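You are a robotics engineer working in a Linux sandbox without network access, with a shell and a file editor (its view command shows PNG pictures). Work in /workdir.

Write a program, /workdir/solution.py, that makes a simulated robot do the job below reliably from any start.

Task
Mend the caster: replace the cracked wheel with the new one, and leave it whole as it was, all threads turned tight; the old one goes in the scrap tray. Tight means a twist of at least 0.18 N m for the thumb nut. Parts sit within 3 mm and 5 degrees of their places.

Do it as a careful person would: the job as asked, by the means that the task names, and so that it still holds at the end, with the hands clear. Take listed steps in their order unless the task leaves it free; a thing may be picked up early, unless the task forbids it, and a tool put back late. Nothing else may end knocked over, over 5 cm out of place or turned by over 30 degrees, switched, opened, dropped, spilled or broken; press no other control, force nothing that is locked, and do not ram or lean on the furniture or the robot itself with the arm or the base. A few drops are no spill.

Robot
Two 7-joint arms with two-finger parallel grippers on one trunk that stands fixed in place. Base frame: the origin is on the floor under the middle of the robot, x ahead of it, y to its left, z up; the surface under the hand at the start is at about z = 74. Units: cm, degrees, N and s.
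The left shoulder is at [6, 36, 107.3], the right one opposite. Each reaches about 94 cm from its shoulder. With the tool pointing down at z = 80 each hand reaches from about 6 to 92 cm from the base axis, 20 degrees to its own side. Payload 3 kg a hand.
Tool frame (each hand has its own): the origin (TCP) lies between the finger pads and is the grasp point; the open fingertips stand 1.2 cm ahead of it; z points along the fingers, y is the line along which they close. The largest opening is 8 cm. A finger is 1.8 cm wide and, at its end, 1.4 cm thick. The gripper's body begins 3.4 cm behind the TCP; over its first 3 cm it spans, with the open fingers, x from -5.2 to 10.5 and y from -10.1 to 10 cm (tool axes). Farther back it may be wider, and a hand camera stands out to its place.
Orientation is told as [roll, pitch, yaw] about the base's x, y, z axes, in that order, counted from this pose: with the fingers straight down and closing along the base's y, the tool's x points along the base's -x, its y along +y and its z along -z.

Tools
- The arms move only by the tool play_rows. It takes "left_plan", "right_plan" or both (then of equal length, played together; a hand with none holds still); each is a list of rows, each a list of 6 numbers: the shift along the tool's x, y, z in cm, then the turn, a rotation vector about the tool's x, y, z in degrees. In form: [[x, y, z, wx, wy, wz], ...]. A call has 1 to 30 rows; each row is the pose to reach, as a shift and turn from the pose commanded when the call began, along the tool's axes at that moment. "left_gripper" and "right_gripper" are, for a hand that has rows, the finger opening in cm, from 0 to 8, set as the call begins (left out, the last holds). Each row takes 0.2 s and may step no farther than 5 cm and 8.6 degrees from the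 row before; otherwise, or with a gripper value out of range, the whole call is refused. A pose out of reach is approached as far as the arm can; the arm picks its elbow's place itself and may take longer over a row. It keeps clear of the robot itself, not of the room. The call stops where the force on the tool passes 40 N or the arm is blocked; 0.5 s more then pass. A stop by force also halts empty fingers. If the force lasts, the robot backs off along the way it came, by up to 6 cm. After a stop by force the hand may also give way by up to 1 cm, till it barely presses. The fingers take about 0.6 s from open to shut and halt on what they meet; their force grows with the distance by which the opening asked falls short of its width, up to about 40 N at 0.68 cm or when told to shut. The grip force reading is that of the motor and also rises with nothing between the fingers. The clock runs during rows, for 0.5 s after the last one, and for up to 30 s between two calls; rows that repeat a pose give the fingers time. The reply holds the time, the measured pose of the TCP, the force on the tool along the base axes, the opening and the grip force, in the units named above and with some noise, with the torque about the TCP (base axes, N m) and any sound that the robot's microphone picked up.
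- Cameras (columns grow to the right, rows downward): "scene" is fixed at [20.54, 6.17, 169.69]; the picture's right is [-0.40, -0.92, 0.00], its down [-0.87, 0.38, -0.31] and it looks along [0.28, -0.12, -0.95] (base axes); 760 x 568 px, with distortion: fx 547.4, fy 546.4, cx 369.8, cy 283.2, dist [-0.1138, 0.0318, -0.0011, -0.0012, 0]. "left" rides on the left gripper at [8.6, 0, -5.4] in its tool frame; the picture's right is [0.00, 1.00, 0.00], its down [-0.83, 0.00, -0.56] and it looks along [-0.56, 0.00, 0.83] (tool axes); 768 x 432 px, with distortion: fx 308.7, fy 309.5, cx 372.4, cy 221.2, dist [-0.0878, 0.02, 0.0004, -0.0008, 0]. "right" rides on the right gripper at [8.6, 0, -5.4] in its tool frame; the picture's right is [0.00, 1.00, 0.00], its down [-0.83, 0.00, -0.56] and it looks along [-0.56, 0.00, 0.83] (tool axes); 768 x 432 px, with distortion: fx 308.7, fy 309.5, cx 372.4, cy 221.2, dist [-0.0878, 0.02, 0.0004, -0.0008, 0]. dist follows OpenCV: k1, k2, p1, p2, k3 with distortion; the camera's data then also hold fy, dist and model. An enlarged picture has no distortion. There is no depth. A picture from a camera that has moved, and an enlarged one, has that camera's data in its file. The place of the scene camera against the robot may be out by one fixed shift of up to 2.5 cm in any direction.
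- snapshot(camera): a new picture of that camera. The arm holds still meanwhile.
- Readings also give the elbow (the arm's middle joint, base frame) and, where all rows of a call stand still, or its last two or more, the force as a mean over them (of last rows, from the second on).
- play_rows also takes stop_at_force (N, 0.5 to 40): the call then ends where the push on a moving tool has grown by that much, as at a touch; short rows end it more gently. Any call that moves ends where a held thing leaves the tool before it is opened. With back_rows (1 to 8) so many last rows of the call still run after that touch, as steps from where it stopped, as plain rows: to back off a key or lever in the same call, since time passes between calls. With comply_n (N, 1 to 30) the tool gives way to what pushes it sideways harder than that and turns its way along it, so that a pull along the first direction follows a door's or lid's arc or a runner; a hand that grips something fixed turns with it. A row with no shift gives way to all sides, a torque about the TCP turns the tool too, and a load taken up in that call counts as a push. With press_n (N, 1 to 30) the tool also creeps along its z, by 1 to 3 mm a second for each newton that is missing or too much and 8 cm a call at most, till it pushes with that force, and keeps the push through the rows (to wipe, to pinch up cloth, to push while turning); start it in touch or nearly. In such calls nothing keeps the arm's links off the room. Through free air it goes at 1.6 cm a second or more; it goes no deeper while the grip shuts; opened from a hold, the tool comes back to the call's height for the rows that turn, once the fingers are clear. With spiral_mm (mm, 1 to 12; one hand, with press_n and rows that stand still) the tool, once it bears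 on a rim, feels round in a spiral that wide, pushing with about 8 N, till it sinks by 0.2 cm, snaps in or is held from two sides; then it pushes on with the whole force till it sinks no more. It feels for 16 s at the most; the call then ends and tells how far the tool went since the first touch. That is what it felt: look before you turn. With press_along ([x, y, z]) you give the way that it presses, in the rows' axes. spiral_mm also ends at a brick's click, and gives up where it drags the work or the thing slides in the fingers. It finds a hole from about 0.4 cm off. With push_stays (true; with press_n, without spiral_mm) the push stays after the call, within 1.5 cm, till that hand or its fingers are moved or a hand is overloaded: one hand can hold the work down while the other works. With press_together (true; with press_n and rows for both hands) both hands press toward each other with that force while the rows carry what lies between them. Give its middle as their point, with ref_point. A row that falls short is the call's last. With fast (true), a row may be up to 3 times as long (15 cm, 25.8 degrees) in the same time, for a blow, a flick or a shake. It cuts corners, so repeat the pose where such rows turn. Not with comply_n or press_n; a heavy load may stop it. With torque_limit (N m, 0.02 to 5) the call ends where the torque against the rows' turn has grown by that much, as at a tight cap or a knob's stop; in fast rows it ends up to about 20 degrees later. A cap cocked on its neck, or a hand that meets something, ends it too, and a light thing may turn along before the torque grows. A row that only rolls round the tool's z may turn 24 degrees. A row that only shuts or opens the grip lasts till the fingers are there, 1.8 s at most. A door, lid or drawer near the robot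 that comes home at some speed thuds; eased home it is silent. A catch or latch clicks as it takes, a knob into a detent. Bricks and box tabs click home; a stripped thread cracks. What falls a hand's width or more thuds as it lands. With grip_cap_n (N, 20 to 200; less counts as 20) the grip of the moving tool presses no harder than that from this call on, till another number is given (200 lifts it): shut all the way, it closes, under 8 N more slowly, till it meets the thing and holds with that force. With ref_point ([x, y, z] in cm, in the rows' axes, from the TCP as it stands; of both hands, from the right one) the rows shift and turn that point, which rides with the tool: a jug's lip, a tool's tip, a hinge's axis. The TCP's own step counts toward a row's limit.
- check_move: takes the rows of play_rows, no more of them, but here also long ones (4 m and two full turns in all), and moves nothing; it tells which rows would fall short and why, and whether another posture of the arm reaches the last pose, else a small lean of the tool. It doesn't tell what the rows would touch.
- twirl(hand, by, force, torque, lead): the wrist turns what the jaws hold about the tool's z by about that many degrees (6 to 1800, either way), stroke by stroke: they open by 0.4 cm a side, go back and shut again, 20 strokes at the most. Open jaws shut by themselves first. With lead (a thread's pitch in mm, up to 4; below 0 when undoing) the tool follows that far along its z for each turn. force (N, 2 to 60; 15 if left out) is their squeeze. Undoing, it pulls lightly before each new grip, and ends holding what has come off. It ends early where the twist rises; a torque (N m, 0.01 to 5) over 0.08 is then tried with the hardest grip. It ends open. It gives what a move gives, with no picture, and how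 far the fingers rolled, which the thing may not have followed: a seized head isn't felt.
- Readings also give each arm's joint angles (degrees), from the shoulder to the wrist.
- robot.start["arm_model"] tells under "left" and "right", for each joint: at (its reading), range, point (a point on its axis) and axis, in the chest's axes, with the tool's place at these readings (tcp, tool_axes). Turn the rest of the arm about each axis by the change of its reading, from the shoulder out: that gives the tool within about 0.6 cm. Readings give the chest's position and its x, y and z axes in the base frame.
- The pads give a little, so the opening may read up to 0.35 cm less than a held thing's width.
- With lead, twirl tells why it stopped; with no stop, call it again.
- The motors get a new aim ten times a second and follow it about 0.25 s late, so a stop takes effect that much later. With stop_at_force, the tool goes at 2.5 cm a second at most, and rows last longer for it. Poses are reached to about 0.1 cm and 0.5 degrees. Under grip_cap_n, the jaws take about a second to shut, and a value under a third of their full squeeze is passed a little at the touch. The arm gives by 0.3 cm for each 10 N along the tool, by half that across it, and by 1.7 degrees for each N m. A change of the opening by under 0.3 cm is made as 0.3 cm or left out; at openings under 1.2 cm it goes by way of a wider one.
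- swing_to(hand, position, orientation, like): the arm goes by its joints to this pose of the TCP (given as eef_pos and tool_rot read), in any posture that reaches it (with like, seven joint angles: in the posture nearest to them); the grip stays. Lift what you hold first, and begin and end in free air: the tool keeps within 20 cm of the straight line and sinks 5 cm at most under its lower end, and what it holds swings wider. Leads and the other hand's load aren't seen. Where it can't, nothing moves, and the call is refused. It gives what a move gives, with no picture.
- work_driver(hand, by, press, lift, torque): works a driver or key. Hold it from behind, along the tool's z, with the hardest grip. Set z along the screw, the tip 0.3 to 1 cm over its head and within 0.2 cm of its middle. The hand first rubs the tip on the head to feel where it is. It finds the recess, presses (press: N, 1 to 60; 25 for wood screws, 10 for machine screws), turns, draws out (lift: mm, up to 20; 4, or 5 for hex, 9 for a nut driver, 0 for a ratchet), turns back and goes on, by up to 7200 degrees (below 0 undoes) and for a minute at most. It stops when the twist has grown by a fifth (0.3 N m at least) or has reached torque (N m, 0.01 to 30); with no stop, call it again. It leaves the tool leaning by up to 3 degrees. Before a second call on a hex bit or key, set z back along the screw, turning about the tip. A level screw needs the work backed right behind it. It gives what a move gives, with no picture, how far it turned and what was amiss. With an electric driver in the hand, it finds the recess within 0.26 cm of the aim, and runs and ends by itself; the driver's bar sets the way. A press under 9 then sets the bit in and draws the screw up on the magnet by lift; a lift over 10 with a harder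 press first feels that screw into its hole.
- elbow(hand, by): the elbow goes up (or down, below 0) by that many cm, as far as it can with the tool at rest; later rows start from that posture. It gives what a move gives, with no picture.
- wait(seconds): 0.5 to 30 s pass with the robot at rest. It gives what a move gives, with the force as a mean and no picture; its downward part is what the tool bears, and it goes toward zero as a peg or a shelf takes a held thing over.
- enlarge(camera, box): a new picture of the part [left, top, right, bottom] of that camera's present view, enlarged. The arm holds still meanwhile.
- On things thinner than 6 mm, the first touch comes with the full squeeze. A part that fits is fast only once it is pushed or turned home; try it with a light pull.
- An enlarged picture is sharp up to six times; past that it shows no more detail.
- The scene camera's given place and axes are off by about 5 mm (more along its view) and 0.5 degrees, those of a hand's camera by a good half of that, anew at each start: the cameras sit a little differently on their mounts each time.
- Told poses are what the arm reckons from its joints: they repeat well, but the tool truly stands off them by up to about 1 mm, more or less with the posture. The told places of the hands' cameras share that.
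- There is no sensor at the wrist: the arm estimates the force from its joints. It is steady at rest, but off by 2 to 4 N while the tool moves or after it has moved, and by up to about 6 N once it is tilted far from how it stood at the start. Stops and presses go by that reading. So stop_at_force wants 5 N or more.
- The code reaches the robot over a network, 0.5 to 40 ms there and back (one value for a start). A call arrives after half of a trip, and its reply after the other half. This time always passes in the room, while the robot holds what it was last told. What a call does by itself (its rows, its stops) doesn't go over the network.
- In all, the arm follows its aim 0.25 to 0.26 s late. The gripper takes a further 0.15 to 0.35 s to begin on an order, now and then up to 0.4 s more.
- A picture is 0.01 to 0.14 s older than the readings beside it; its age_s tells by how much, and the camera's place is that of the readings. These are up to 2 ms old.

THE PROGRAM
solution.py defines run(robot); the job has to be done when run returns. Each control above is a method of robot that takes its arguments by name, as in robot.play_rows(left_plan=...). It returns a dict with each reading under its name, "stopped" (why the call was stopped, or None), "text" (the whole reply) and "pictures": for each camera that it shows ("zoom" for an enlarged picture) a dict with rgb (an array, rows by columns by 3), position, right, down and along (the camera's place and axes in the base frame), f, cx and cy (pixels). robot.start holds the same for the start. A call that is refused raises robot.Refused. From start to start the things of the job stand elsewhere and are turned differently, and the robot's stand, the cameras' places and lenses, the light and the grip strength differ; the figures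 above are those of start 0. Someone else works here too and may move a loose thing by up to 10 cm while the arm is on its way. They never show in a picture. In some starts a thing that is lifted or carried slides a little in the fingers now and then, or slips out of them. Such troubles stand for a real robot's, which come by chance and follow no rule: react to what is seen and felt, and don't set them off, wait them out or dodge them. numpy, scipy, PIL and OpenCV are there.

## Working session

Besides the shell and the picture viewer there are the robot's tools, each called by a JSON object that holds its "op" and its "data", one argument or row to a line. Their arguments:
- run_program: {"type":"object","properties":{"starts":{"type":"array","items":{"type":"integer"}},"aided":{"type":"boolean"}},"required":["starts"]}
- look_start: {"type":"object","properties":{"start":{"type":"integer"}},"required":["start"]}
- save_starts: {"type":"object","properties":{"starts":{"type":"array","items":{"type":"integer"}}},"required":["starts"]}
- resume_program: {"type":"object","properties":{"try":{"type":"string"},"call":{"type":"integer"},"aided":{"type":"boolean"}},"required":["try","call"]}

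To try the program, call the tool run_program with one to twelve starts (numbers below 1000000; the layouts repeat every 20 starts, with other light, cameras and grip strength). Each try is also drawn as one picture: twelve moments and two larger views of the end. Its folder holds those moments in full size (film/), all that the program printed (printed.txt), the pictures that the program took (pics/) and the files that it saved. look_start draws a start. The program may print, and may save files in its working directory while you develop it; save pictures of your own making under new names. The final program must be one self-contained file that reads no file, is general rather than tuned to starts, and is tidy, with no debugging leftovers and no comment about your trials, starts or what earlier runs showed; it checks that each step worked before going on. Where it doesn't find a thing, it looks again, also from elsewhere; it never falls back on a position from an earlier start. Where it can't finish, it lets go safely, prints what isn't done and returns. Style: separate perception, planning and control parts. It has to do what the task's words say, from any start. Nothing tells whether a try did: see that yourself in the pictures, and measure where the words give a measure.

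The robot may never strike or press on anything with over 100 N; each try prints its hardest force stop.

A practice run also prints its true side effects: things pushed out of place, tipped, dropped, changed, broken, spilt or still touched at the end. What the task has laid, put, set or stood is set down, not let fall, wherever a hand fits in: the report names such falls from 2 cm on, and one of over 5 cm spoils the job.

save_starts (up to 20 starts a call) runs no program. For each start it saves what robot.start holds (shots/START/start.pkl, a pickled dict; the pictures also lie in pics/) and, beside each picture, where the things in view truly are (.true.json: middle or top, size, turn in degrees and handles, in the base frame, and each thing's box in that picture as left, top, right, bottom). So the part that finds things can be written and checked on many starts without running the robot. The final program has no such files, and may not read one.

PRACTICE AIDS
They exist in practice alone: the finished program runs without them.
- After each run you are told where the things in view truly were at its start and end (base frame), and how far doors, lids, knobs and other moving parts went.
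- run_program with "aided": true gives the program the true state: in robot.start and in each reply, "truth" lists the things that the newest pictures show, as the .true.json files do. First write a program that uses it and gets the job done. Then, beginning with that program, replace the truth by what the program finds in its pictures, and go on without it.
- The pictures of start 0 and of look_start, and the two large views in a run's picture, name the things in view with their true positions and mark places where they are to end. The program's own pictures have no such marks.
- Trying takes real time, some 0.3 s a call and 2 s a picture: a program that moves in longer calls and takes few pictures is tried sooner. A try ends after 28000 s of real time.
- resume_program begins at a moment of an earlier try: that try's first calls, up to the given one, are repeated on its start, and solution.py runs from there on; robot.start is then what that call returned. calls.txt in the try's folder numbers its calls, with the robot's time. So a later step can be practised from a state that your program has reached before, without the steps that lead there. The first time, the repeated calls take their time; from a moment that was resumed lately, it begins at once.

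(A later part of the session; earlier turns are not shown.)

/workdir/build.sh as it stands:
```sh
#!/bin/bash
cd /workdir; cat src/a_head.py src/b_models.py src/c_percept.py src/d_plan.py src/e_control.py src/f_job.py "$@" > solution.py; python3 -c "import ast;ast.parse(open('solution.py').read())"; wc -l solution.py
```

```bash
cd /workdir && cat src/f_job.py; cat stress.py devlog.py
```

```text
# ======================================================================================
# The job
# ======================================================================================

class Bench:
    """What is known of the work place, and the ways of looking at it."""

    def __init__(self, robot):
        self.right, self.left = Arm(robot, "right"), Arm(robot, "left")
        self.arm = self.left  # the one that is out over the board
        self.board = self.tray = self.caster = None
        self.fitted = [OLD_WHEEL, PLATE, NUT]  # the parts in the caster
        self.places = {}                       # where the other parts were last seen
        self.bumps = []                        # places where the hand met something unforeseen
        self.held = self.in_hand = self.span = None  # the part in the jaws, its pose and width there

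    def obstacles(self, but=None):
        return ([leaflet_space(self.board), wall_space(self.board)]
                + [(self.caster, box) for box in VISE_BOXES] + tray_walls(self.tray)
                + [(pose, part.box) for part, pose in self.places.items() if part is not but]
                + [(self.seat(part), part.box) for part in self.fitted if but not in self.fitted])

    def seat(self, part):
        return self.caster.raised(part.seat)

    def safe_z(self):
        if self.held is None:
            return self.board.z + TRAVEL_HEIGHT
        hanging = -underside(self.held, Pose(np.zeros(3), self.arm.aim.rot) @ self.in_hand)
        return self.board.z + max(STUD_TIP + CARRY_GAP + hanging, TRAVEL_HEIGHT - 1.0)

    def travel(self, goal, opening=None):
        """Take the hand over the goal, at a height that clears all on the board."""
        if self.board is None:
            self.arm.move(goal, opening=opening)
            return
        if self.arm.is_twisted and self.held is None:
            clear = turning_place(self.board, self.arm.aim.at_least(self.board.z + SWING_HEIGHT))
            self.arm.move(self.arm.aim.at_least(self.safe_z()), clear)
            self.arm.untwist()
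        start, end = self.arm.aim.at_least(self.safe_z()), goal.at_least(self.safe_z())
        way = [] if start.is_near(end, 3, 10) else [turning_place(self.board, pose) for pose in (start, end)]
        if way and self.held:
            way[1:1] = plan_carry(self.arm.side, *way, self.board, self.obstacles())
        if start.pos[2] > self.arm.aim.pos[2] + 1.0:
            self.arm.move(start)
        self.arm.move(start, *way, end, opening=opening)

    def park(self):
        self.travel(PARKED[self.arm.side])

    def use(self, arm):
        if arm is not self.arm:
            self.park()
            self.arm = arm

    def arm_for(self, point, wanted):
        other = self.left if wanted is self.right else self.right
        return wanted if is_within_reach(wanted.side, point) or not is_within_reach(other.side, point) else other

    def overviews(self):
        """Pictures of the work place from above, from one place after another."""
        for along in (0, -20, 20):
            middle = Pose([49, -4, 116]) if self.board is None else self.board.pose.raised(40)
            hand = middle @ Pose.at([0, along, 0], 0, 15)
            for _ in range(8):
                if self.arm.reaches(hand):
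                    self.travel(hand, opening=None if self.held else 8)
                    yield self.arm.look()
                    break
                inward = shoulder(self.arm.side) - hand.pos[:2]
                hand = Pose(hand.pos + np.r_[4 * inward / np.linalg.norm(inward), -1], hand.rot)

    def update(self, view):
        """Note where the tray and the vise stand in an overview; returns whether both were seen."""
        tray, middle = find_tray(view, self.board), find_vise(view, self.board)
        self.tray = tray or self.tray
        if middle is None:
            return False
        fit = fit_vise(self.arm.zoom(middle + [[0, 0, 0], [0, 0, 8]], 11), middle)
        if fit.support > 0.55:
            self.caster = fit.pose
        return tray is not None and fit.support > 0.55

    def survey(self):
        self.use(self.right)
        self.board = next(filter(None, map(find_board, self.overviews())), None)
        if self.board is None:
            raise Trouble("the work board is not to be seen")
        for view in self.overviews():
            self.board = find_board(view) or self.board
            if self.update(view):
                return
        raise Trouble("the vise or the scrap tray is not to be seen")

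    def zooms(self, hands, point, margin):
        """Enlarged pictures of a point, one after another, from those of these poses that the hand gets to."""
        for hand in (hand.at_least(self.safe_z()) for hand in hands):
            if (is_within_reach(self.arm.side, hand.pos, 30, 85) and self.arm.reaches(hand)
                    and clearance(hand.apply(hand_points(8)), self.obstacles()) > 0):
                self.travel(hand)
                yield self.arm.zoom(point[None], margin)

    def calibrate(self, part, guess, yaw):
        """Find how the working arm's camera sits on its mount; returns the part's exact pose."""
        top = guess.apply(part.middle + part.height * UP)
        views = list(self.zooms(calibration_views(top, yaw), top, part.width / 2 + 1.8))
        result = calibrate(views, part, guess)
        if result is None:
            raise Trouble(f"the views of the {part.name} do not agree")
        self.arm.mount, pose = result
        return pose

    def measure_caster(self):
        """Calibrate on the nut, which also gives the exact place of the caster and height of the board."""
        nut = self.calibrate(NUT, self.seat(NUT), self.caster.yaw + 180)
        self.caster = Pose(nut.pos - NUT.seat * UP, self.caster.rot)
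        self.tray = self.tray.raised(self.caster.pos[2] - self.board.z)
        self.board.pose = self.board.pose.raised(self.caster.pos[2] - self.board.z)

    def face_caster(self):
        """Bring the right camera over the axle; a load stays beside the vise."""
        self.use(self.right)
        hands = [self.caster @ Pose.at(np.zeros(3), yaw) @ Pose([6, 0, 0])
                 for yaw in ((75, -75) if self.held else (180,))]
        self.travel(min(hands, key=lambda hand: abs(wrist_angle("right", hand))))

    def see_caster(self):
        """Measure the open caster; if it is not where it was, look for the vise again."""
        overviews = self.overviews()
        while True:
            self.face_caster()
            view = self.arm.zoom(self.caster.apply(caster_edges(self.fitted)[:, :3]), 1.0)
            fit = fit_caster(view, self.caster, self.fitted)
            if fit.support > 0.55:
                self.caster = fit.pose
                return
            if not any(map(self.update, overviews)):
                raise Trouble("the caster is not to be seen")

    def see_tray(self):
        """Look at the tray from just above; if it is not where it was, look for it again."""
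        overviews = self.overviews()
        while True:
            self.travel(Pose.at(self.tray.pos, resting_yaw(self.arm.side, self.tray.pos)))
            tray = find_tray(self.arm.look(), self.board)
            if tray:
                self.tray = tray
                return
            if not any(map(self.update, overviews)):
                raise Trouble("the scrap tray is not to be seen")

    def see_in_caster(self, part):
        """The part's pose if it is on the axle or the stud, else None."""
        self.face_caster()
        guess = self.seat(part).raised(0.3)
        view = self.arm.zoom(guess.apply(part.edges[:, :3]), 1.2)
        fit = fit_level(view, part.edges, guess, 1.2, 0.6, min(part.period / 2, 30))
        self.fitted = [other for other in self.fitted if other is not part]
        if not looks_like(view, self.board, part, fit) or fit.pose.pos[2] < self.seat(part).pos[2] - 0.4:
            return None
        self.fitted.append(part)
        self.caster = Pose([*fit.pose.pos[:2], self.caster.pos[2]], self.caster.rot)
        return fit.pose

    def see_lying(self, part, guess, span, arm):
        """The part's pose if it lies about there, else None."""
        middle = guess.apply(part.middle)
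        self.use(self.arm_for(middle, arm))
        hands = [Pose.at(middle, self.board.pose.yaw - SIDES[self.arm.side] * swing) for swing in (0, 90)]
        for view in self.zooms(hands, middle + part.height * UP, span + 3.0):
            fit = fit_part(view, part, guess, span)
            if not looks_like(view, self.board, part, fit):
                continue
            pose = fit.pose
            if not lies_level(view, part, fit):
                return self.see_tumbled(part, middle, self.arm)
            if not self.arm.mount.any():
                pose = self.calibrate(part, pose, resting_yaw(self.arm.side, middle))
            self.places[part] = pose
            return pose
        return None

    def see_tumbled(self, part, spot, arm):
        """The part's pose if it lies about there, in whatever attitude, else None."""
        self.use(self.arm_for(spot, arm))
        point = spot + 3 * UP
        views = list(self.zooms(views_round(self.arm.side, point), point, 7.5))
        pose = find_tumbled(views, self.board, part, spot) if len(views) >= 3 else None
        if pose:
            self.places[part] = pose
        return pose

    def sightings(self, part, arm):
        """One look for a part after another, the simplest first; each gives its pose or None."""
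        for view in self.overviews():
            self.update(view)
            spots = find_spots(view, self.board, part)
            yield from (self.see_lying(part, Pose(spot - part.middle), 2.0, arm) for spot in spots)
            yield self.see_in_caster(part)
            yield from (self.see_tumbled(part, spot, arm) for spot in [*spots, self.caster.pos])

    def search(self, part, arm):
        pose = next(filter(None, self.sightings(part, arm)), None)
        if pose is None:
            raise Stuck(f"the {part.name} is not to be found")
        return pose

    def locate(self, part, arm):
        """Find a part: where it was last seen, or else anywhere on and about the board."""
        last = self.places.pop(part, None)
        pose = self.see_lying(part, last, 1.5, arm) if last else self.see_in_caster(part)
        return pose or self.search(part, arm)

    def holds(self):
        return self.held is not None and abs(self.arm.opening - self.span + 0.1) < 0.4

    def see_held(self):
        """Measure how the part sits in the jaws; returns its pose."""
        part, hand = self.held, self.arm.pose
        if not self.holds():
            raise Trouble(f"the {part.name} is not in the jaws")
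        view = self.arm.zoom((hand @ self.in_hand).apply(part.edges[:, :3]), 0.6)
        fit = fit_held(view, part, hand, self.in_hand)
        if fit.support < 0.55:
            raise Trouble(f"the {part.name} sits askew in the jaws")
        self.in_hand = hand.inverse() @ fit.pose
        return fit.pose


class Mender(Bench):
    """The handling of the parts."""

    TOUCH, PULL = 8.0, 12.0  # N; the vise stands loose and takes little more
    TWIST = 0.3              # N m, well over what counts as tight

    def reach_for(self, part, pose):
        """Put the open jaws round a part."""
        grips = plan_grips(self.arm.side, part, pose, self.obstacles(but=part))
        grip = next((grip for grip in grips[:12] if self.arm.reaches(grip[0])), None)
        if grip is None:
            raise Trouble(f"the hand does not get at the {part.name}")
        hand, self.span, opening = grip
        self.travel(hand, opening)
        if not self.arm.sink_to(hand, self.TOUCH + 1, slow=part.height + 0.5):
            raise Trouble(f"the fingers met something by the {part.name}")

    def pull_off(self):
        """Grip the nut and pull lightly; returns whether it came up."""
        self.arm.set_jaws(0)
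        start = self.arm.aim
        self.arm.play([start.raised(min(0.05 * row, 0.45)) for row in range(1, 15)])
        if self.arm.pose.pos[2] > start.pos[2] + 0.3:
            return True
        self.arm.play([start] * 3)
        return False

    def unscrew(self, nut):
        """Turn the nut off its thread; it ends in the jaws."""
        for _ in range(9):
            self.reach_for(NUT, nut)
            thread_left = self.seat(NUT).pos[2] + THREAD_LENGTH - nut.pos[2]
            if thread_left < 0.05 and self.pull_off():
                return
            if "come off" in self.arm.twirl(-thread_angle(thread_left) - 200, force=30, torque=1.0):
                return
            nut = self.see_in_caster(NUT)
            if nut is None:
                raise Trouble("the thumb nut has left its stud")
        raise Trouble("the thumb nut does not come off")

    def lift(self):
        return self.arm.feel_to(self.arm.aim.at_least(self.safe_z()), self.PULL, step=0.4)

    def pick(self, part, pose):
        if part is NUT and part in self.fitted:
            self.unscrew(pose)
            in_hand = Pose.at(part.grip, 15).inverse()
        else:
            self.reach_for(part, pose)
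            in_hand = self.arm.pose.inverse() @ pose
        self.arm.set_jaws(0)
        self.held, self.in_hand = part, in_hand
        if not self.holds():
            raise Trouble(f"the jaws missed the {part.name}")
        self.places.pop(part, None)
        self.fitted = [other for other in self.fitted if other is not part]
        if not self.lift():
            raise Trouble(f"the {part.name} did not come up with the hand")
        if self.is_held_straight():
            self.see_held()

    def is_held_straight(self):
        return self.in_hand.tilt < 4 and (self.held is not PLATE or abs(self.in_hand.yaw) > 172)

    def release(self):
        self.arm.set_jaws(min(self.span + 1.2, 8.0))
        self.held = None

    def set_down(self, hand):
        """Lower the held part until it stands, with the hand at about this pose, and let go."""
        part, pose = self.held, hand @ self.in_hand
        self.travel(hand)
        self.places[part] = pose
        self.arm.sink_to(hand.raised(-0.8), self.TOUCH - 1, slow=2.3)
        if not self.holds():
            raise Trouble(f"the {part.name} slipped out of the jaws")
        if self.arm.pose.pos[2] > hand.pos[2] + 1.2:
            self.bumps.append((self.places.pop(part), part.box))
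            raise Trouble(f"the {part.name} met something on its way down")
        self.release()

    def lay_aside(self, taker=None):
        """Lay the held part on the board: by the axle, or by the tray if the left arm is to take it."""
        taker = taker or self.right
        near = self.caster @ Pose.at([3, 0, 0], 180) if taker is self.right else Pose(self.tray.pos)
        hands = plan_parking(self.arm.side, taker.side, self.held, self.in_hand, self.board, near,
                             self.obstacles() + self.bumps)
        hand = next(filter(self.arm.reaches, islice(hands, 30)), None)
        if hand is None:
            raise Trouble(f"there is no free place for the {self.held.name}")
        self.set_down(hand)

    def lay_in_tray(self):
        self.see_tray()
        self.see_held()
        self.set_down(setting_pose(self.held, self.in_hand, self.tray.pos + TRAY_FLOOR * UP, self.arm.aim.yaw))

    def fit_on(self):
        """Lower the held part over the stud to its seat; the nut also gets its first turns."""
        part = self.held
        self.see_caster()
        self.see_held()
        seat = self.seat(part).raised(THREAD_LENGTH if part is NUT else 0.0)
        if part is not PLATE:
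            seat = seat @ Pose.at(np.zeros(3), 180 + self.in_hand.yaw)
        hand = seat @ self.in_hand.inverse()
        self.travel(hand)
        self.arm.sink_to(hand.raised(-0.4), self.TOUCH)
        if self.see_held().pos[2] > seat.pos[2] + 0.22:
            self.arm.feel_round(self.TOUCH)
            if self.see_held().pos[2] > seat.pos[2] + 0.25:
                raise Trouble(f"the {part.name} does not go down over the stud")
        if part is NUT:
            self.held = None
            self.arm.twirl(thread_angle(THREAD_LENGTH), force=30, torque=self.TWIST)
        else:
            self.release()
        self.fitted.append(part)

    def is_aside(self, part, pose):
        return is_level(pose) and pose.pos[2] < self.board.z + 1.0

    def is_in_tray(self, part, pose):
        return self.is_aside(part, pose) and np.abs(self.tray.inverse().apply(pose.pos)[:2]).max() < TRAY_HALF - 1.5

    def is_on_stud(self, part, pose):
        return part in self.fitted

    def is_seated(self, part, pose):
        return (part in self.fitted and pose.pos[2] < self.seat(part).pos[2] + 0.25
                and (part is not PLATE or abs(wrap(pose.yaw - self.caster.yaw)) < 3))

    def recover(self):
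        """After a trouble: put down what is still held, and get the fingers clear."""
        if self.board is None:
            return
        if self.holds() and self.lift() and self.holds():
            self.lay_aside()
        elif self.held:
            self.release()
        if self.arm.aim.pos[2] < self.safe_z() - 0.3:
            self.lift()

    def persist(self, attempt, tries, failure):
        """Repeat an attempt, clearing up after each trouble, until it returns something."""
        for _ in range(tries):
            try:
                self.recover()
                result = attempt()
                if result:
                    return result
            except Trouble as trouble:
                print(f"Trouble: {trouble}.")
        raise Stuck(failure)

    def bring(self, part, is_there, put, arm):
        """Find, take and put a part until it is seen to be where it should; returns its pose."""
        def attempt():
            pose = self.locate(part, arm)
            if is_there(part, pose):
                return pose
            self.pick(part, pose)
            if self.arm is arm and self.is_held_straight():
                put()
            else:
                self.lay_aside(arm)
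            return None

        return self.persist(attempt, 12, f"the {part.name} did not get to its place")

    def wring(self):
        """Give the nut strokes with the hardest grip; returns whether it comes to stand still on its seat."""
        nut = self.see_in_caster(NUT)
        for _ in range(6):
            if nut is None or not self.is_seated(NUT, nut):
                break
            self.reach_for(NUT, nut)
            self.arm.set_jaws(0)
            stroke = self.arm.route([self.arm.aim @ Pose.at(np.zeros(3), -24)], 1, 4)
            self.arm.play(stroke, torque_limit=1.5 * self.TWIST)
            self.arm.set_jaws(NUT.width + 1.2)
            before, nut = nut, self.see_in_caster(NUT)
            if nut and abs(wrap(nut.yaw - before.yaw, NUT.period)) < 2.5:
                return True
        return False

    def screw_down(self):
        """Give the nut a run of turns; returns whether it met the twist and then stood still."""
        nut = self.bring(NUT, self.is_on_stud, self.fit_on, self.right)
        self.reach_for(NUT, nut)
        by = thread_angle(nut.pos[2] - self.seat(NUT).pos[2]) + 400
        stop = self.arm.twirl(by, force=30, torque=self.TWIST)
        return "torque asked for" in stop and self.wring()

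    def take_stock(self):
        self.survey()
        self.measure_caster()
        return self.search(NEW_WHEEL, self.right)

    def scrap_old_wheel(self):
        self.bring(OLD_WHEEL, self.is_in_tray, self.lay_in_tray, self.arm_for(self.tray.pos, self.right))

    def steps(self):
        right = self.right
        return [("find the caster, the tray and the new wheel",
                 lambda: self.persist(self.take_stock, 3, "the work place is not as expected")),
                ("take off the thumb nut", lambda: self.bring(NUT, self.is_aside, self.lay_aside, right)),
                ("take off the side plate", lambda: self.bring(PLATE, self.is_aside, self.lay_aside, right)),
                ("put the cracked wheel in the tray", self.scrap_old_wheel),
                ("fit the new wheel", lambda: self.bring(NEW_WHEEL, self.is_seated, self.fit_on, right)),
                ("fit the side plate", lambda: self.bring(PLATE, self.is_seated, self.fit_on, right)),
                ("fit and tighten the thumb nut",
                 lambda: self.persist(self.screw_down, 8, "the thumb nut was not felt to get tight"))]

    def withdraw(self):
        self.recover()
        self.park()


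def run(robot):
    mender = Mender(robot)
    steps = mender.steps()
    try:
        while steps:
            name, step = steps[0]
            step()
            print(f"Done: {name}.")
            steps.pop(0)
    except (Stuck, robot.Refused) as trouble:
        print(f"Stopped: {trouble}. Not done: {'; '.join(name for name, _ in steps)}.")
    try:
        mender.withdraw()
    except (Trouble, robot.Refused) as trouble:
        print(f"The hand could not be drawn back: {trouble}.")

# ---- development: deliberate drops beside the stud ----
_DROPPED=set()
def _dropper(name):
    fn=getattr(Mender,name)
    def w(self,*a):
        part=self.held
        if part in _DROPPED or self.arm is not self.right: return fn(self,*a)
        _DROPPED.add(part)
        rng=np.random.default_rng([int(self.arm.robot.start['pictures']['right']['rgb'].sum()),len(_DROPPED)])
        a_=np.radians(rng.uniform(-150,150)); r=rng.uniform(0.6,2.8)
        at=self.caster.apply([r*np.cos(a_),r*np.sin(a_),0])
        hand=Pose.at([*at[:2],self.safe_z()],self.caster.yaw+180)
        self.travel(hand); self.arm.set_jaws(7); self.arm.robot.wait(seconds=1.5)
        t=[(t['name'],self.caster.inverse().apply(t['centre']),t['tilt']) for t in self.arm.robot.snapshot(camera='scene')['truth'] if t['name']==part.name and 'centre' in t]
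        print('DROPPED',t)
        raise Trouble('dropped on purpose')
    setattr(Mender,name,w)
_dropper('fit_on'); _dropper('lay_in_tray')


# ---- development logging ----
import pickle, functools
np.set_printoptions(suppress=True,linewidth=220,precision=2)
_LOG=open('log.txt','w'); _J=open('joints.txt','w'); _N=[0]; _VIEWS=[]
import time
_T0=time.time()
def _log(*a): print(*a,file=_LOG,flush=True)
def _f(x):
    if isinstance(x,Pose): return f"P({x.pos} y{x.yaw:.1f} t{x.tilt:.1f})"
    if isinstance(x,Fit): return f"Fit({_f(x.pose)} s{x.support:.2f})"
    if isinstance(x,Part): return x.name
    if isinstance(x,Arm): return x.side
    if isinstance(x,View): return f"V{getattr(x,'n','?')}"
    if isinstance(x,Board): return f"B({_f(x.pose)} {x.colour})"
    if isinstance(x,(list,tuple)): return '['+', '.join(_f(y) for y in x[:6])+']'
    if isinstance(x,np.ndarray): return str(x) if x.size<7 else 'arr'
    if isinstance(x,float): return f"{x:.2f}"
    if callable(x): return getattr(x,'__name__','')
    return str(x)[:110]
def _wrap(owner,name,pre=False,extra=None):
    fn=owner[name] if isinstance(owner,dict) else getattr(owner,name)
    @functools.wraps(fn)
    def w(*a,**k):
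        args=' '.join(_f(x) for x in a[:4] if not isinstance(x,(Bench,Board)))
        if pre: _log(f'[{_N[0]}] >',name,args)
        r=fn(*a,**k)
        if not pre: _log(f'[{_N[0]}]    ',name,args,'->',_f(r),extra(a,r) if extra else '')
        return r
    if isinstance(owner,dict): owner[name]=w
    else: setattr(owner,name,w)
def _st(a,r):
    A=a[0]; return f"| at {_f(A.pose)} F{A.reading('force')} w{A.opening} g{A.reading('grip_force')} {str(A.reply['stopped'])[:70]} {A.reply.get('fingers rolled','')} {'HEARD' if 'heard' in A.reply['text'] else ''}"
for n in ('find_board','find_tray','find_vise','fit_vise','find_spots','fit_held','fit_caster','calibrate','find_lumps','find_tumbled'): _wrap(globals(),n)
_wrap(globals(),'looks_like',extra=lambda a,r: np.median(a[0].colours(a[3].pose.apply(a[2].skin)),axis=0)-a[1].colour)
for n in ('sink_to','feel_round','set_jaws','twirl'): _wrap(Arm,n,extra=_st)
_wrap(Mender,'lift',extra=lambda a,r:_st([a[0].arm],r))
_wrap(Bench,'see_held',extra=lambda a,r:'in hand '+_f(a[0].in_hand))
_wrap(Mender,'wring'); _wrap(Arm,'untwist',extra=lambda a,r:_st(a,r)+str(a[0].reading('joint angles'))); _wrap(Mender,'pull_off'); _wrap(globals(),'plan_carry')
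for n in ('see_tumbled','pick','set_down','fit_on','bring','locate','search'): _wrap(Mender,n,pre=True)
_vi=View.__init__
def _vinit(s,p,m):
    _vi(s,p,m); s.n=len(_VIEWS); _VIEWS.append(1)
    q={k:v for k,v in p.items() if k!='rgb'}; q['jpg']=cv2.imencode('.jpg',p['rgb'][:,:,::-1],[1,96])[1].tobytes(); q['mount']=m; q['call']=_N[0]
    with open('views.pkl','ab') as f: pickle.dump(q,f)
View.__init__=_vinit
class _R:
    def __init__(s,r): s.r=r; s.start=r.start; s.Refused=r.Refused
    def __getattr__(s,n):
        def c(**k):
            _N[0]+=1; r=getattr(s.r,n)(**k)
            if 'heard' in r['text'] or 'left the tool' in r['text']: _log(f'[{_N[0]}] !!',r.get('stopped'),[l for l in r['text'].split('\n') if 'heard' in l],r.get('right_eef_pos'))
            if 'right_elbow' in r: print(_N[0],n,r['right_eef_pos'],r['right_elbow'],r['right_joint angles'],r['left_elbow'],r['left_joint angles'],r['right_torque'][2],str(r['stopped'])[:50],file=_J,flush=True)
            return r
        return c
_run=run; _print=print
def print(*a,**k):
    _print(*a,**k)
    if not k: _log(f'[{_N[0]}] ##',*a,round(time.time()-_T0),round(time.process_time()))
def run(robot): _run(_R(robot))
```

```bash
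cd /workdir && ./build.sh devlog.py stress.py && ls runs | tail -12
```

```text
1563 solution.py
028_start64
029_start64
030_start64
031_start64
032_start64
033_start64
034_start100
034_start101
034_start104
034_start107
035_start64
036_start64
```

{"op": "run_program", "data": {
  "starts": [100,101,104,107],
  "aided": true
}}

```text
start 100: the program ran to its end; ended at 1247 s after 440 calls; force stops 0; side effects: none; picture: runs/037_start100/film.png
truly, at the start (base frame, cm): caster vise middle [55.2, -2.9, 79.0], turned -95.0 degrees; new wheel middle [58.5, -32.6, 75.8], turned 32.0 degrees; side plate middle [52.9, -7.3, 81.8], turned -95.0 degrees; thumb nut middle [52.8, -8.8, 83.0], turned -95.0 degrees; cracked wheel middle [52.8, -8.8, 80.2], turned -95.0 degrees; scrap tray top [46.6, 17.8, 75.3], turned -89.0 degrees; scrap tray middle [46.6, 17.8, 76.0], turned -89.0 degrees; caster work board middle [55.9, -7.1, 74.4], turned -89.0 degrees; caster leaflet middle [88.5, -0.2, 87.3], turned -96.0 degrees
truly, at the end (base frame, cm): caster vise middle [55.1, -3.0, 79.0], turned -96.0 degrees; new wheel middle [52.6, -8.8, 80.2], turned -90.0 degrees; side plate middle [52.8, -7.4, 81.8], turned -96.0 degrees; thumb nut middle [52.6, -8.9, 83.0], turned -50.0 degrees; cracked wheel middle [46.6, 17.8, 76.2], turned 69.0 degrees; scrap tray top [46.6, 17.8, 75.3], turned -89.0 degrees; caster work board middle [55.9, -7.1, 74.4], turned -89.0 degrees
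Done: find the caster, the tray and the new wheel.
Done: take off the thumb nut.
Done: take off the side plate.
DROPPED [('cracked wheel', array([6.92, 2.1 , 0.79]), 180)]
Trouble: dropped on purpose.
Done: put the cracked wheel in the tray.
DROPPED [('new wheel', array([3.84, 5.22, 1.49]), 156)]
Trouble: dropped on purpose.
Done: fit the new wheel.
DROPPED [('side plate', array([ 1.21, -6.26,  1.29]), 90)]
Trouble: dropped on purpose.
Done: fit the side plate.
DROPPED [('thumb nut', array([14.65,  6.84,  0.69]), 0)]
Trouble: dropped on purpose.
Done: fit and tighten the thumb nut.

start 101: the program ran to its end; ended at 463 s after 191 calls; force stops 0; side effects: caster nut on the floor; picture: runs/037_start101/film.png
truly, at the start (base frame, cm): caster vise middle [50.4, -1.6, 79.0], turned -123.0 degrees; new wheel middle [63.2, -21.0, 75.8], turned 139.0 degrees; side plate middle [46.3, -4.3, 81.8], turned -123.0 degrees; thumb nut middle [45.5, -5.6, 83.0], turned -123.0 degrees; cracked wheel middle [45.5, -5.6, 80.2], turned -123.0 degrees; scrap tray top [40.5, 16.3, 75.3], turned -89.0 degrees; caster work board middle [50.0, -8.5, 74.4], turned -89.0 degrees; caster leaflet middle [83.6, 3.6, 87.3], turned -95.0 degrees; scrap tray middle [40.5, 16.3, 76.0], turned -89.0 degrees
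truly, at the end (base frame, cm): caster vise middle [50.2, -1.7, 79.0], turned -125.0 degrees; new wheel middle [63.2, -21.0, 75.8], turned 139.0 degrees; side plate middle [46.1, -4.3, 81.8], turned -124.0 degrees; cracked wheel middle [45.2, -5.6, 80.2], turned -124.0 degrees; scrap tray top [40.4, 16.3, 75.3], turned -89.0 degrees; caster work board middle [50.0, -8.5, 74.4], turned -89.0 degrees
Done: find the caster, the tray and the new wheel.
Trouble: the right arm stopped: stopped in row 8 (right hand): the held thing left the tool; the commanded pose is now the measured one.
Stopped: the thumb nut is not to be found. Not done: take off the thumb nut; take off the side plate; put the cracked wheel in the tray; fit the new wheel; fit the side plate; fit and tighten the thumb nut.

start 104: the program ran to its end; ended at 1383 s after 560 calls; force stops 0; side effects: none; picture: runs/037_start104/film.png
truly, at the start (base frame, cm): caster vise middle [58.7, -12.5, 79.0], turned -100.0 degrees; new wheel middle [72.5, -13.2, 75.8], turned -9.0 degrees; side plate middle [56.1, -16.6, 81.8], turned -100.0 degrees; thumb nut middle [55.8, -18.1, 83.0], turned -100.0 degrees; cracked wheel middle [55.8, -18.1, 80.2], turned -100.0 degrees; scrap tray top [50.6, 12.8, 75.3], turned -90.0 degrees; caster work board middle [59.8, -12.1, 74.4], turned -90.0 degrees; scrap tray middle [50.6, 12.8, 76.0], turned -90.0 degrees; caster leaflet middle [90.3, -10.4, 87.3], turned -93.0 degrees
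truly, at the end (base frame, cm): caster vise middle [58.6, -12.6, 79.0], turned -101.0 degrees; new wheel middle [55.7, -18.1, 80.2], turned -24.0 degrees; side plate middle [55.9, -16.8, 81.8], turned -99.0 degrees; thumb nut middle [55.6, -18.2, 83.0], turned -173.0 degrees; cracked wheel middle [50.7, 12.6, 76.2], turned -42.0 degrees; scrap tray top [50.6, 12.8, 75.3], turned -90.0 degrees; caster work board middle [59.8, -12.1, 74.4], turned -90.0 degrees
Done: find the caster, the tray and the new wheel.
Done: take off the thumb nut.
Done: take off the side plate.
DROPPED [('cracked wheel', array([ 7.85, -8.36,  0.76]), 0)]
Trouble: dropped on purpose.
Done: put the cracked wheel in the tray.
DROPPED [('new wheel', array([3.2 , 6.35, 1.56]), 27)]
Trouble: dropped on purpose.
Trouble: the right arm stopped: stopped in row 8 (right hand): the held thing left the tool; the commanded pose is now the measured one.
Done: fit the new wheel.
DROPPED [('side plate', array([ 1.76, -7.4 ,  0.26]), 180)]
Trouble: dropped on purpose.
Trouble: the right arm stopped: stopped in row 4 (right hand): the held thing left the tool; the commanded pose is now the measured one.
Done: fit the side plate.
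DROPPED [('thumb nut', array([ 1.32, -3.22,  0.66]), 0)]
Trouble: dropped on purpose.
Done: fit and tighten the thumb nut.

start 107: the program ran to its end; ended at 1020 s after 422 calls; force stops 0; side effects: none; picture: runs/037_start107/film.png
truly, at the start (base frame, cm): caster vise middle [41.0, -4.2, 79.0], turned -146.0 degrees; new wheel middle [57.1, -16.5, 75.8], turned 64.0 degrees; side plate middle [36.2, -5.2, 81.8], turned -146.0 degrees; thumb nut middle [34.9, -6.0, 83.0], turned -146.0 degrees; cracked wheel middle [35.0, -6.0, 80.2], turned -146.0 degrees; scrap tray top [35.6, 19.8, 75.3], turned -90.0 degrees; scrap tray middle [35.6, 19.8, 76.0], turned -90.0 degrees; caster work board middle [44.5, -5.2, 74.4], turned -90.0 degrees; caster leaflet middle [80.3, 4.7, 87.3], turned -94.0 degrees
truly, at the end (base frame, cm): caster vise middle [41.0, -4.2, 79.0], turned -146.0 degrees; new wheel middle [34.9, -6.0, 80.2], turned 29.0 degrees; side plate middle [36.1, -5.2, 81.8], turned -146.0 degrees; thumb nut middle [42.7, -22.9, 75.7], turned 142.0 degrees; cracked wheel middle [35.6, 19.8, 76.2], turned 126.0 degrees; scrap tray top [35.6, 19.8, 75.3], turned -90.0 degrees; caster work board middle [44.5, -5.2, 74.4], turned -90.0 degrees
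Done: find the caster, the tray and the new wheel.
Trouble: the thumb nut slipped out of the jaws.
Done: take off the thumb nut.
Done: take off the side plate.
DROPPED [('cracked wheel', array([4.38, 1.77, 0.75]), 180)]
Trouble: dropped on purpose.
Done: put the cracked wheel in the tray.
DROPPED [('new wheel', array([ 3.53, -4.29,  0.75]), 180)]
Trouble: dropped on purpose.
Trouble: the jaws missed the new wheel.
Done: fit the new wheel.
DROPPED [('side plate', array([0.82, 9.26, 0.25]), 0)]
Trouble: dropped on purpose.
Trouble: the side plate did not come up with the hand.
Done: fit the side plate.
DROPPED [('thumb nut', array([12.31, 13.52,  1.15]), 90)]
Trouble: dropped on purpose.
Stopped: it found no way there; nothing moved. Not done: fit and tighten the thumb nut.
The hand could not be drawn back: it found no way there; nothing moved.
```

```bash
cd /workdir && sed -n 1,60p runs/037_start101/log.txt | cut -c1-260; sed -n 30,60p runs/037_start101/joints.txt | cut -c1-200
```

```text
[4]     find_board V2 -> B(P([49.99 -8.25 74.9 ] y1.2 t0.0) [ 4.53  0.15 -0.08]) 
[7]     find_board V3 -> B(P([50.02 -8.31 74.9 ] y1.1 t0.0) [ 4.44  0.15 -0.08]) 
[7]     find_tray V3 -> P([40.62 16.12 74.9 ] y0.0 t0.0) 
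[7]     find_vise V3 -> [50.84  0.57 74.9 ] 
[8]     fit_vise V4 [50.84  0.57 74.9 ] -> Fit(P([45.61 -5.53 74.9 ] y-123.3 t0.0) s0.83) 
[27]     calibrate [V5, V6, V7, V8, V9, V10] thumb nut P([45.61 -5.53 82.2 ] y-123.3 t0.0) -> [[-0.01  0.05 -0.2   0.05  0.16 -0.23], P([45.51 -5.56 82.35] y-123.5 t0.0)] 
[27] > search new wheel right
[30]     find_tray V11 -> P([40.5  16.12 75.05] y0.0 t0.0) 
[30]     find_vise V11 -> [50.7   0.57 75.05] 
[31]     fit_vise V12 [50.7   0.57 75.05] -> Fit(P([45.53 -5.49 75.05] y-123.0 t0.0) s0.83) 
[31]     find_spots V11 new wheel -> [[ 62.25 -20.5   75.05], [ 65.25 -20.5   75.05], [ 63.5  -23.25  75.05], [ 63.5  -17.75  75.05]] 
[34]     looks_like V13 new wheel Fit(P([ 63.24 -20.93  75.02] y0.0 t0.0) s1.00) -> True [-1.12 -0.13  0.05]
[34] ## Done: find the caster, the tray and the new wheel. 61 4
[34] > bring thumb nut is_aside lay_aside
[34] > locate thumb nut right
[36]     looks_like V14 thumb nut Fit(P([45.53 -5.56 82.32] y-123.3 t0.0) s0.98) -> True [-0.5   0.21  1.12]
[36] > pick thumb nut P([45.53 -5.56 82.32] y-123.3 t0.0)
[40]     sink_to right P([45.53 -5.56 83.77] y71.7 t0.0) 9.00 -> True | at P([45.54 -5.54 83.75] y71.8 t0.3) F[-0.4, 1.6, 0.3] w4.6 g0.1 None  
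[41]     twirl right -2458.41 ->  | at P([45.41 -5.62 84.08] y-88.1 t0.4) F[-0.7, 0.9, 0.5] w4.14 g0.0 None -920.0 
[47]     untwist right -> None | at P([45.37 -5.59 97.06] y82.5 t0.2) F[-0.2, -0.4, -0.9] w4.14 g0.0 None  [85.2, -0.8, -47.5, 135.3, -0.8, 45.4, -44.3]
[49]     looks_like V15 thumb nut Fit(P([45.44 -5.55 82.57] y-132.9 t0.0) s0.98) -> True [-0.71  0.24  1.22]
[53]     sink_to right P([45.44 -5.55 84.02] y62.1 t0.0) 9.00 -> True | at P([45.53 -5.57 83.98] y62.3 t0.1) F[-1.0, 0.0, 1.0] w4.62 g0.1 None  
[54]     twirl right -1552.38 ->  | at P([45.26 -5.55 84.21] y-87.4 t0.1) F[-0.1, -0.5, -0.2] w4.14 g0.1 None -930.0 
[60]     untwist right -> None | at P([45.28 -5.59 97.02] y82.8 t0.3) F[-0.9, 0.3, 0.6] w4.14 g0.0 None  [51.2, -0.6, -13.5, 135.5, 0.0, 45.4, -45.1]
[62]     looks_like V16 thumb nut Fit(P([45.33 -5.55 82.83] y-134.9 t0.0) s0.98) -> True [-0.54  0.22  1.15]
[66]     sink_to right P([45.33 -5.55 84.28] y60.1 t0.0) 9.00 -> True | at P([45.36 -5.53 84.3 ] y60.3 t0.2) F[-0.1, 1.3, 0.7] w4.62 g0.1 None  
[67]     twirl right -632.46 -> it has come off its thread and is still held | at P([45.21 -5.52 84.89] y-89.5 t0.2) F[-1.0, 1.1, -0.8] w2.53 g31.0 it has come off its thread and is still held -390.0 
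[68]     set_jaws right 0 -> None | at P([45.2  -5.51 84.89] y-89.5 t0.2) F[-1.0, 1.0, -0.8] w2.53 g30.9 None  
[77]     lift  -> True | at P([45.22 -5.52 85.74] y-89.6 t0.3) F[0.6, 0.1, -1.6] w2.53 g31.4 None  
[78]     fit_held V17 thumb nut P([45.22 -5.52 85.74] y-89.6 t0.3) P([ 0.    0.   -1.45] y-15.0 t0.0) -> Fit(P([45.18 -5.52 84.12] y-112.3 t0.8) s0.88) 
[78]     see_held  -> P([45.18 -5.52 84.12] y-112.3 t0.8) in hand P([-0.01 -0.04 -1.62] y-22.7 t0.5)
[79] > set_down P([ 39.59 -12.98  76.67] y57.0 t0.5)
[79]     plan_carry right P([45.21 -5.52 85.88] y-89.5 t0.2) P([ 39.59 -12.98  85.88] y57.0 t0.5) -> [] 
[80] !! stopped in row 8 (right hand): the held thing left the tool; the commanded pose is now the measured one ['heard: thud'] [43.64, -7.66, 85.94]
[80] ## Trouble: the right arm stopped: stopped in row 8 (right hand): the held thing left the tool; the commanded pose is now the measured one. 494 8
[81] !! None ['heard: thud'] [43.66, -7.65, 85.94]
[81]     set_jaws right 3.80 -> None | at P([43.66 -7.65 85.94] y-48.4 t0.4) F[-0.7, 1.2, 0.2] w3.81 g0.0 None  HEARD
[82]     lift  -> True | at P([43.63 -7.68 86.6 ] y-48.4 t0.4) F[-0.8, -0.7, -0.3] w3.81 g0.1 None  
[82] > locate thumb nut right
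[84]     looks_like V18 thumb nut Fit(P([45.11 -5.83 82.43] y-141.2 t0.0) s0.37) -> False [-0.07  0.01  0.45]
[84] > search thumb nut right
[87]     find_tray V19 -> P([40.5  16.12 75.05] y0.0 t0.0) 
[87]     find_vise V19 -> [50.55  0.58 75.05] 
[88]     fit_vise V20 [50.55  0.58 75.05] -> Fit(P([45.21 -5.43 75.05] y-124.2 t0.0) s0.83) 
[88]     find_spots V19 thumb nut -> [] 
[90]     looks_like V21 thumb nut Fit(P([45.05 -5.83 82.54] y-127.4 t0.0) s0.38) -> False [-0.1   0.01  0.46]
[90] > see_tumbled thumb nut [45.21 -5.43 75.05] right
[108]     find_lumps [V22, V23, V24, V25, V26, V27] thumb nut [45.21 -5.43 75.05] -> [] 
[108]     find_tumbled [V22, V23, V24, V25, V26, V27] thumb nut [45.21 -5.43 75.05] -> None 
[112]     find_tray V28 -> P([40.37 15.75 75.05] y0.0 t0.0) 
[112]     find_vise V28 -> [50.52  1.36 75.05] 
[113]     fit_vise V29 [50.52  1.36 75.05] -> Fit(P([45.13 -5.51 75.05] y-123.9 t0.0) s0.67) 
[113]     find_spots V28 thumb nut -> [[49.5  -0.25 75.05]] 
[116]     looks_like V30 thumb nut Fit(P([49.62 -1.57 73.34] y-2.0 t0.0) s0.25) -> False [-0.73  0.07  0.46]
[119]     looks_like V31 thumb nut Fit(P([49.06  1.29 72.77] y-2.9 t0.0) s0.33) -> False [-0.85  0.12  0.6 ]
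[121]     looks_like V32 thumb nut Fit(P([45.06 -5.86 82.53] y-126.3 t0.0) s0.41) -> False [-0.1   0.02  0.45]
[121] > see_tumbled thumb nut [49.5  -0.25 75.05] right
[139]     find_lumps [V33, V34, V35, V36, V37, V38] thumb nut [49.5  -0.25 75.05] -> [] 
[139]     find_tumbled [V33, V34, V35, V36, V37, V38] thumb nut [49.5  -0.25 75.05] -> None 
[139] > see_tumbled thumb nut [45.13 -5.51 75.05] right
56 play_rows [45.25, -5.55, 86.22] [18.51, -27.91, 136.39] [27.5, 12.7, 9.8, 138.2, -4.6, 29.3, 68.7] [-12.8, 34.11, 133.99] [-14.6, -48.7, -20.2, 150.9, -15.5, 76.5, -24.5] 0.14 None
57 play_rows [45.31, -5.56, 96.99] [9.9, -28.0, 138.71] [132.2, 7.2, -94.7, 135.4, 10.2, 45.7, 117.6] [-12.8, 34.11, 133.99] [-14.6, -48.7, -20.2, 150.9, -15.5, 76.5, -24.5] 0.01 None
58 play_rows [45.34, -5.54, 97.01] [11.2, -29.89, 139.01] [141.2, 3.1, -103.6, 135.7, 4.5, 44.8, -26.3] [-12.8, 34.11, 133.99] [-14.6, -48.7, -20.2, 150.9, -15.5, 76.5, -24.5] -0.01 None
59 play_rows [45.3, -5.53, 97.01] [11.3, -30.02, 138.99] [141.6, 2.9, -103.8, 135.6, 3.6, 45.0, -47.6] [-12.8, 34.11, 133.99] [-14.6, -48.7, -20.2, 150.9, -15.5, 76.5, -24.5] 0.19 None
60 swing_to [45.28, -5.59, 97.02] [12.31, -31.19, 138.99] [51.2, -0.6, -13.5, 135.5, 0.0, 45.4, -45.1] [-12.8, 34.11, 133.99] [-14.6, -48.7, -20.2, 150.9, -15.5, 76.5, -24.5] 0.22 None
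61 play_rows [48.72, -0.52, 86.65] [18.59, -22.6, 134.31] [52.2, 19.7, -12.1, 126.4, 6.7, 34.1, -21.9] [-12.8, 34.11, 133.99] [-14.6, -48.7, -20.2, 150.9, -15.5, 76.5, -24.5] 0.1 None
64 play_rows [45.34, -5.55, 86.65] [16.6, -25.78, 136.51] [50.8, 12.2, -12.5, 138.1, 5.0, 29.9, -26.0] [-12.8, 34.11, 133.99] [-14.6, -48.7, -20.2, 150.9, -15.5, 76.5, -24.5] 0.19 None
65 play_rows [45.33, -5.55, 86.4] [16.71, -25.7, 136.39] [50.7, 12.6, -12.4, 138.1, 5.1, 29.5, -26.1] [-12.8, 34.11, 133.99] [-14.6, -48.7, -20.2, 150.9, -15.5, 76.5, -24.5] 0.27 None
66 play_rows [45.36, -5.53, 84.3] [17.8, -24.51, 135.52] [50.0, 15.7, -11.4, 137.9, 6.5, 26.7, -27.2] [-12.8, 34.11, 133.99] [-14.6, -48.7, -20.2, 150.9, -15.5, 76.5, -24.5] 0.35 None
67 twirl [45.21, -5.52, 84.89] [25.5, -36.01, 133.48] [-20.3, 26.3, 54.7, 135.9, -39.8, 34.7, -204.8] [-12.71, 34.1, 134.01] [-14.6, -48.7, -20.2, 150.9, -15.5, 76.5, -24.5] 0.08 it has come off its t
68 play_rows [45.2, -5.51, 84.89] [25.5, -36.01, 133.48] [-20.3, 26.3, 54.7, 135.9, -39.8, 34.7, -204.8] [-12.79, 34.09, 134.0] [-14.6, -48.7, -20.2, 150.9, -15.5, 76.5, -24.5] 0.06 None
69 play_rows [45.2, -5.51, 84.97] [24.71, -34.9, 134.1] [-16.6, 24.0, 51.3, 136.2, -35.4, 33.5, -167.9] [-12.79, 34.09, 134.0] [-14.6, -48.7, -20.2, 150.9, -15.5, 76.5, -24.5] 0.12 None
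70 play_rows [45.24, -5.53, 85.06] [23.4, -33.1, 134.81] [-9.6, 20.6, 44.7, 136.8, -28.5, 31.5, -132.5] [-12.79, 34.09, 134.0] [-14.6, -48.7, -20.2, 150.9, -15.5, 76.5, -24.5] 0.19 None
71 play_rows [45.18, -5.52, 85.16] [22.29, -31.59, 135.31] [-2.3, 18.2, 37.9, 137.3, -22.7, 30.3, -96.7] [-12.79, 34.09, 134.0] [-14.6, -48.7, -20.2, 150.9, -15.5, 76.5, -24.5] 0.06 None
72 play_rows [45.15, -5.56, 85.26] [21.3, -30.5, 135.59] [4.5, 16.5, 31.5, 137.7, -17.0, 29.5, -60.6] [-12.71, 34.08, 134.01] [-14.6, -48.7, -20.2, 150.9, -15.5, 76.5, -24.5] 0.07 None
73 play_rows [45.22, -5.49, 85.35] [20.6, -29.5, 135.8] [11.4, 15.4, 25.1, 137.7, -12.8, 29.2, -23.7] [-12.71, 34.08, 134.01] [-14.6, -48.7, -20.2, 150.9, -15.5, 76.5, -24.5] 0.22 None
74 play_rows [45.19, -5.5, 85.41] [19.9, -28.7, 135.91] [17.9, 14.5, 18.9, 138.0, -9.0, 28.6, 13.6] [-12.71, 34.08, 134.01] [-14.6, -48.7, -20.2, 150.9, -15.5, 76.5, -24.5] 0.25 None
75 play_rows [45.21, -5.56, 85.51] [19.29, -28.0, 136.1] [24.2, 13.9, 12.9, 138.2, -5.9, 28.3, 51.2] [-12.71, 34.08, 134.01] [-14.6, -48.7, -20.2, 150.9, -15.5, 76.5, -24.5] 0.05 None
76 play_rows [45.22, -5.52, 85.64] [18.6, -27.41, 136.21] [30.5, 13.4, 7.0, 138.4, -2.9, 28.1, 89.4] [-12.71, 34.08, 134.01] [-14.6, -48.7, -20.2, 150.9, -15.5, 76.5, -24.5] 0.06 None
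77 play_rows [45.22, -5.52, 85.74] [15.79, -23.81, 135.98] [63.8, 14.6, -24.6, 137.9, 11.8, 29.4, 119.2] [-12.71, 34.08, 134.01] [-14.6, -48.7, -20.2, 150.9, -15.5, 76.5, -24.5] 0.1 None
80 play_rows [43.64, -7.66, 85.94] [15.49, -26.3, 137.01] [56.8, 10.2, -18.8, 143.4, 7.8, 26.7, 79.6] [-12.71, 34.08, 134.01] [-14.6, -48.7, -20.2, 150.9, -15.5, 76.5, -24.5] 0.08 stopped in row 8 (ri
81 play_rows [43.66, -7.65, 85.94] [15.49, -26.3, 137.01] [56.8, 10.2, -18.8, 143.3, 7.8, 26.8, 79.7] [-12.71, 34.08, 134.01] [-14.6, -48.7, -20.2, 150.9, -15.5, 76.5, -24.5] 0.13 None
82 play_rows [43.63, -7.68, 86.6] [15.21, -26.8, 137.3] [56.9, 9.1, -19.2, 143.4, 6.9, 27.7, 80.3] [-12.71, 34.08, 134.01] [-14.6, -48.7, -20.2, 150.9, -15.5, 76.5, -24.5] 0.0 None
83 play_rows [48.57, -0.49, 86.64] [19.81, -24.2, 134.39] [41.2, 19.2, -1.3, 126.6, 0.4, 34.1, -17.1] [-12.71, 34.08, 134.01] [-14.6, -48.7, -20.2, 150.9, -15.5, 76.5, -24.5] 0.28 None
86 play_rows [50.04, -8.3, 115.02] [13.69, -31.61, 138.69] [36.7, 1.1, -7.3, 103.4, 7.0, 88.7, 27.0] [-12.71, 34.08, 134.01] [-14.6, -48.7, -20.2, 150.9, -15.5, 76.5, -24.5] 0.24 None
89 play_rows [48.59, -0.46, 86.66] [19.6, -23.91, 134.38] [42.9, 19.3, -3.0, 126.4, 1.5, 34.4, -17.0] [-12.71, 34.08, 134.01] [-14.6, -48.7, -20.2, 150.9, -15.5, 76.5, -24.5] 0.26 None
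92 play_rows [39.31, 0.91, 94.73] [12.1, -29.01, 138.6] [56.9, 1.9, -9.0, 136.3, 0.6, 42.0, 94.6] [-12.71, 34.08, 134.01] [-14.6, -48.7, -20.2, 150.9, -15.5, 76.5, -24.5] 0.08 None
95 play_rows [36.61, -6.18, 94.69] [9.0, -34.48, 139.79] [55.1, -9.2, -11.1, 149.5, -2.5, 39.8, 41.1] [-12.71, 34.08, 134.01] [-14.6, -48.7, -20.2, 150.9, -15.5, 76.5, -24.5] 0.27 None
98 play_rows [40.5, -12.66, 94.72] [9.3, -37.17, 139.8] [58.2, -12.0, -24.9, 151.5, -8.0, 39.6, -17.0] [-12.71, 34.08, 134.01] [-14.6, -48.7, -20.2, 150.9, -15.5, 76.5, -24.5] 0.21 None
101 play_rows [48.01, -13.64, 94.71] [12.79, -32.9, 139.09] [59.9, -1.7, -31.9, 140.6, -1.2, 41.0, -79.8] [-12.71, 34.08, 134.01] [-14.6, -48.7, -20.2, 150.9, -15.5, 76.5, -24.5] 0.18 None
104 play_rows [53.37, -8.25, 94.71] [16.09, -26.69, 136.91] [60.4, 11.1, -30.4, 125.9, 7.8, 44.9, -136.2] [-12.71, 34.08, 134.01] [-14.6, -48.7, -20.2, 150.9, -15.5, 76.5, -24.5] 0.13 None
```

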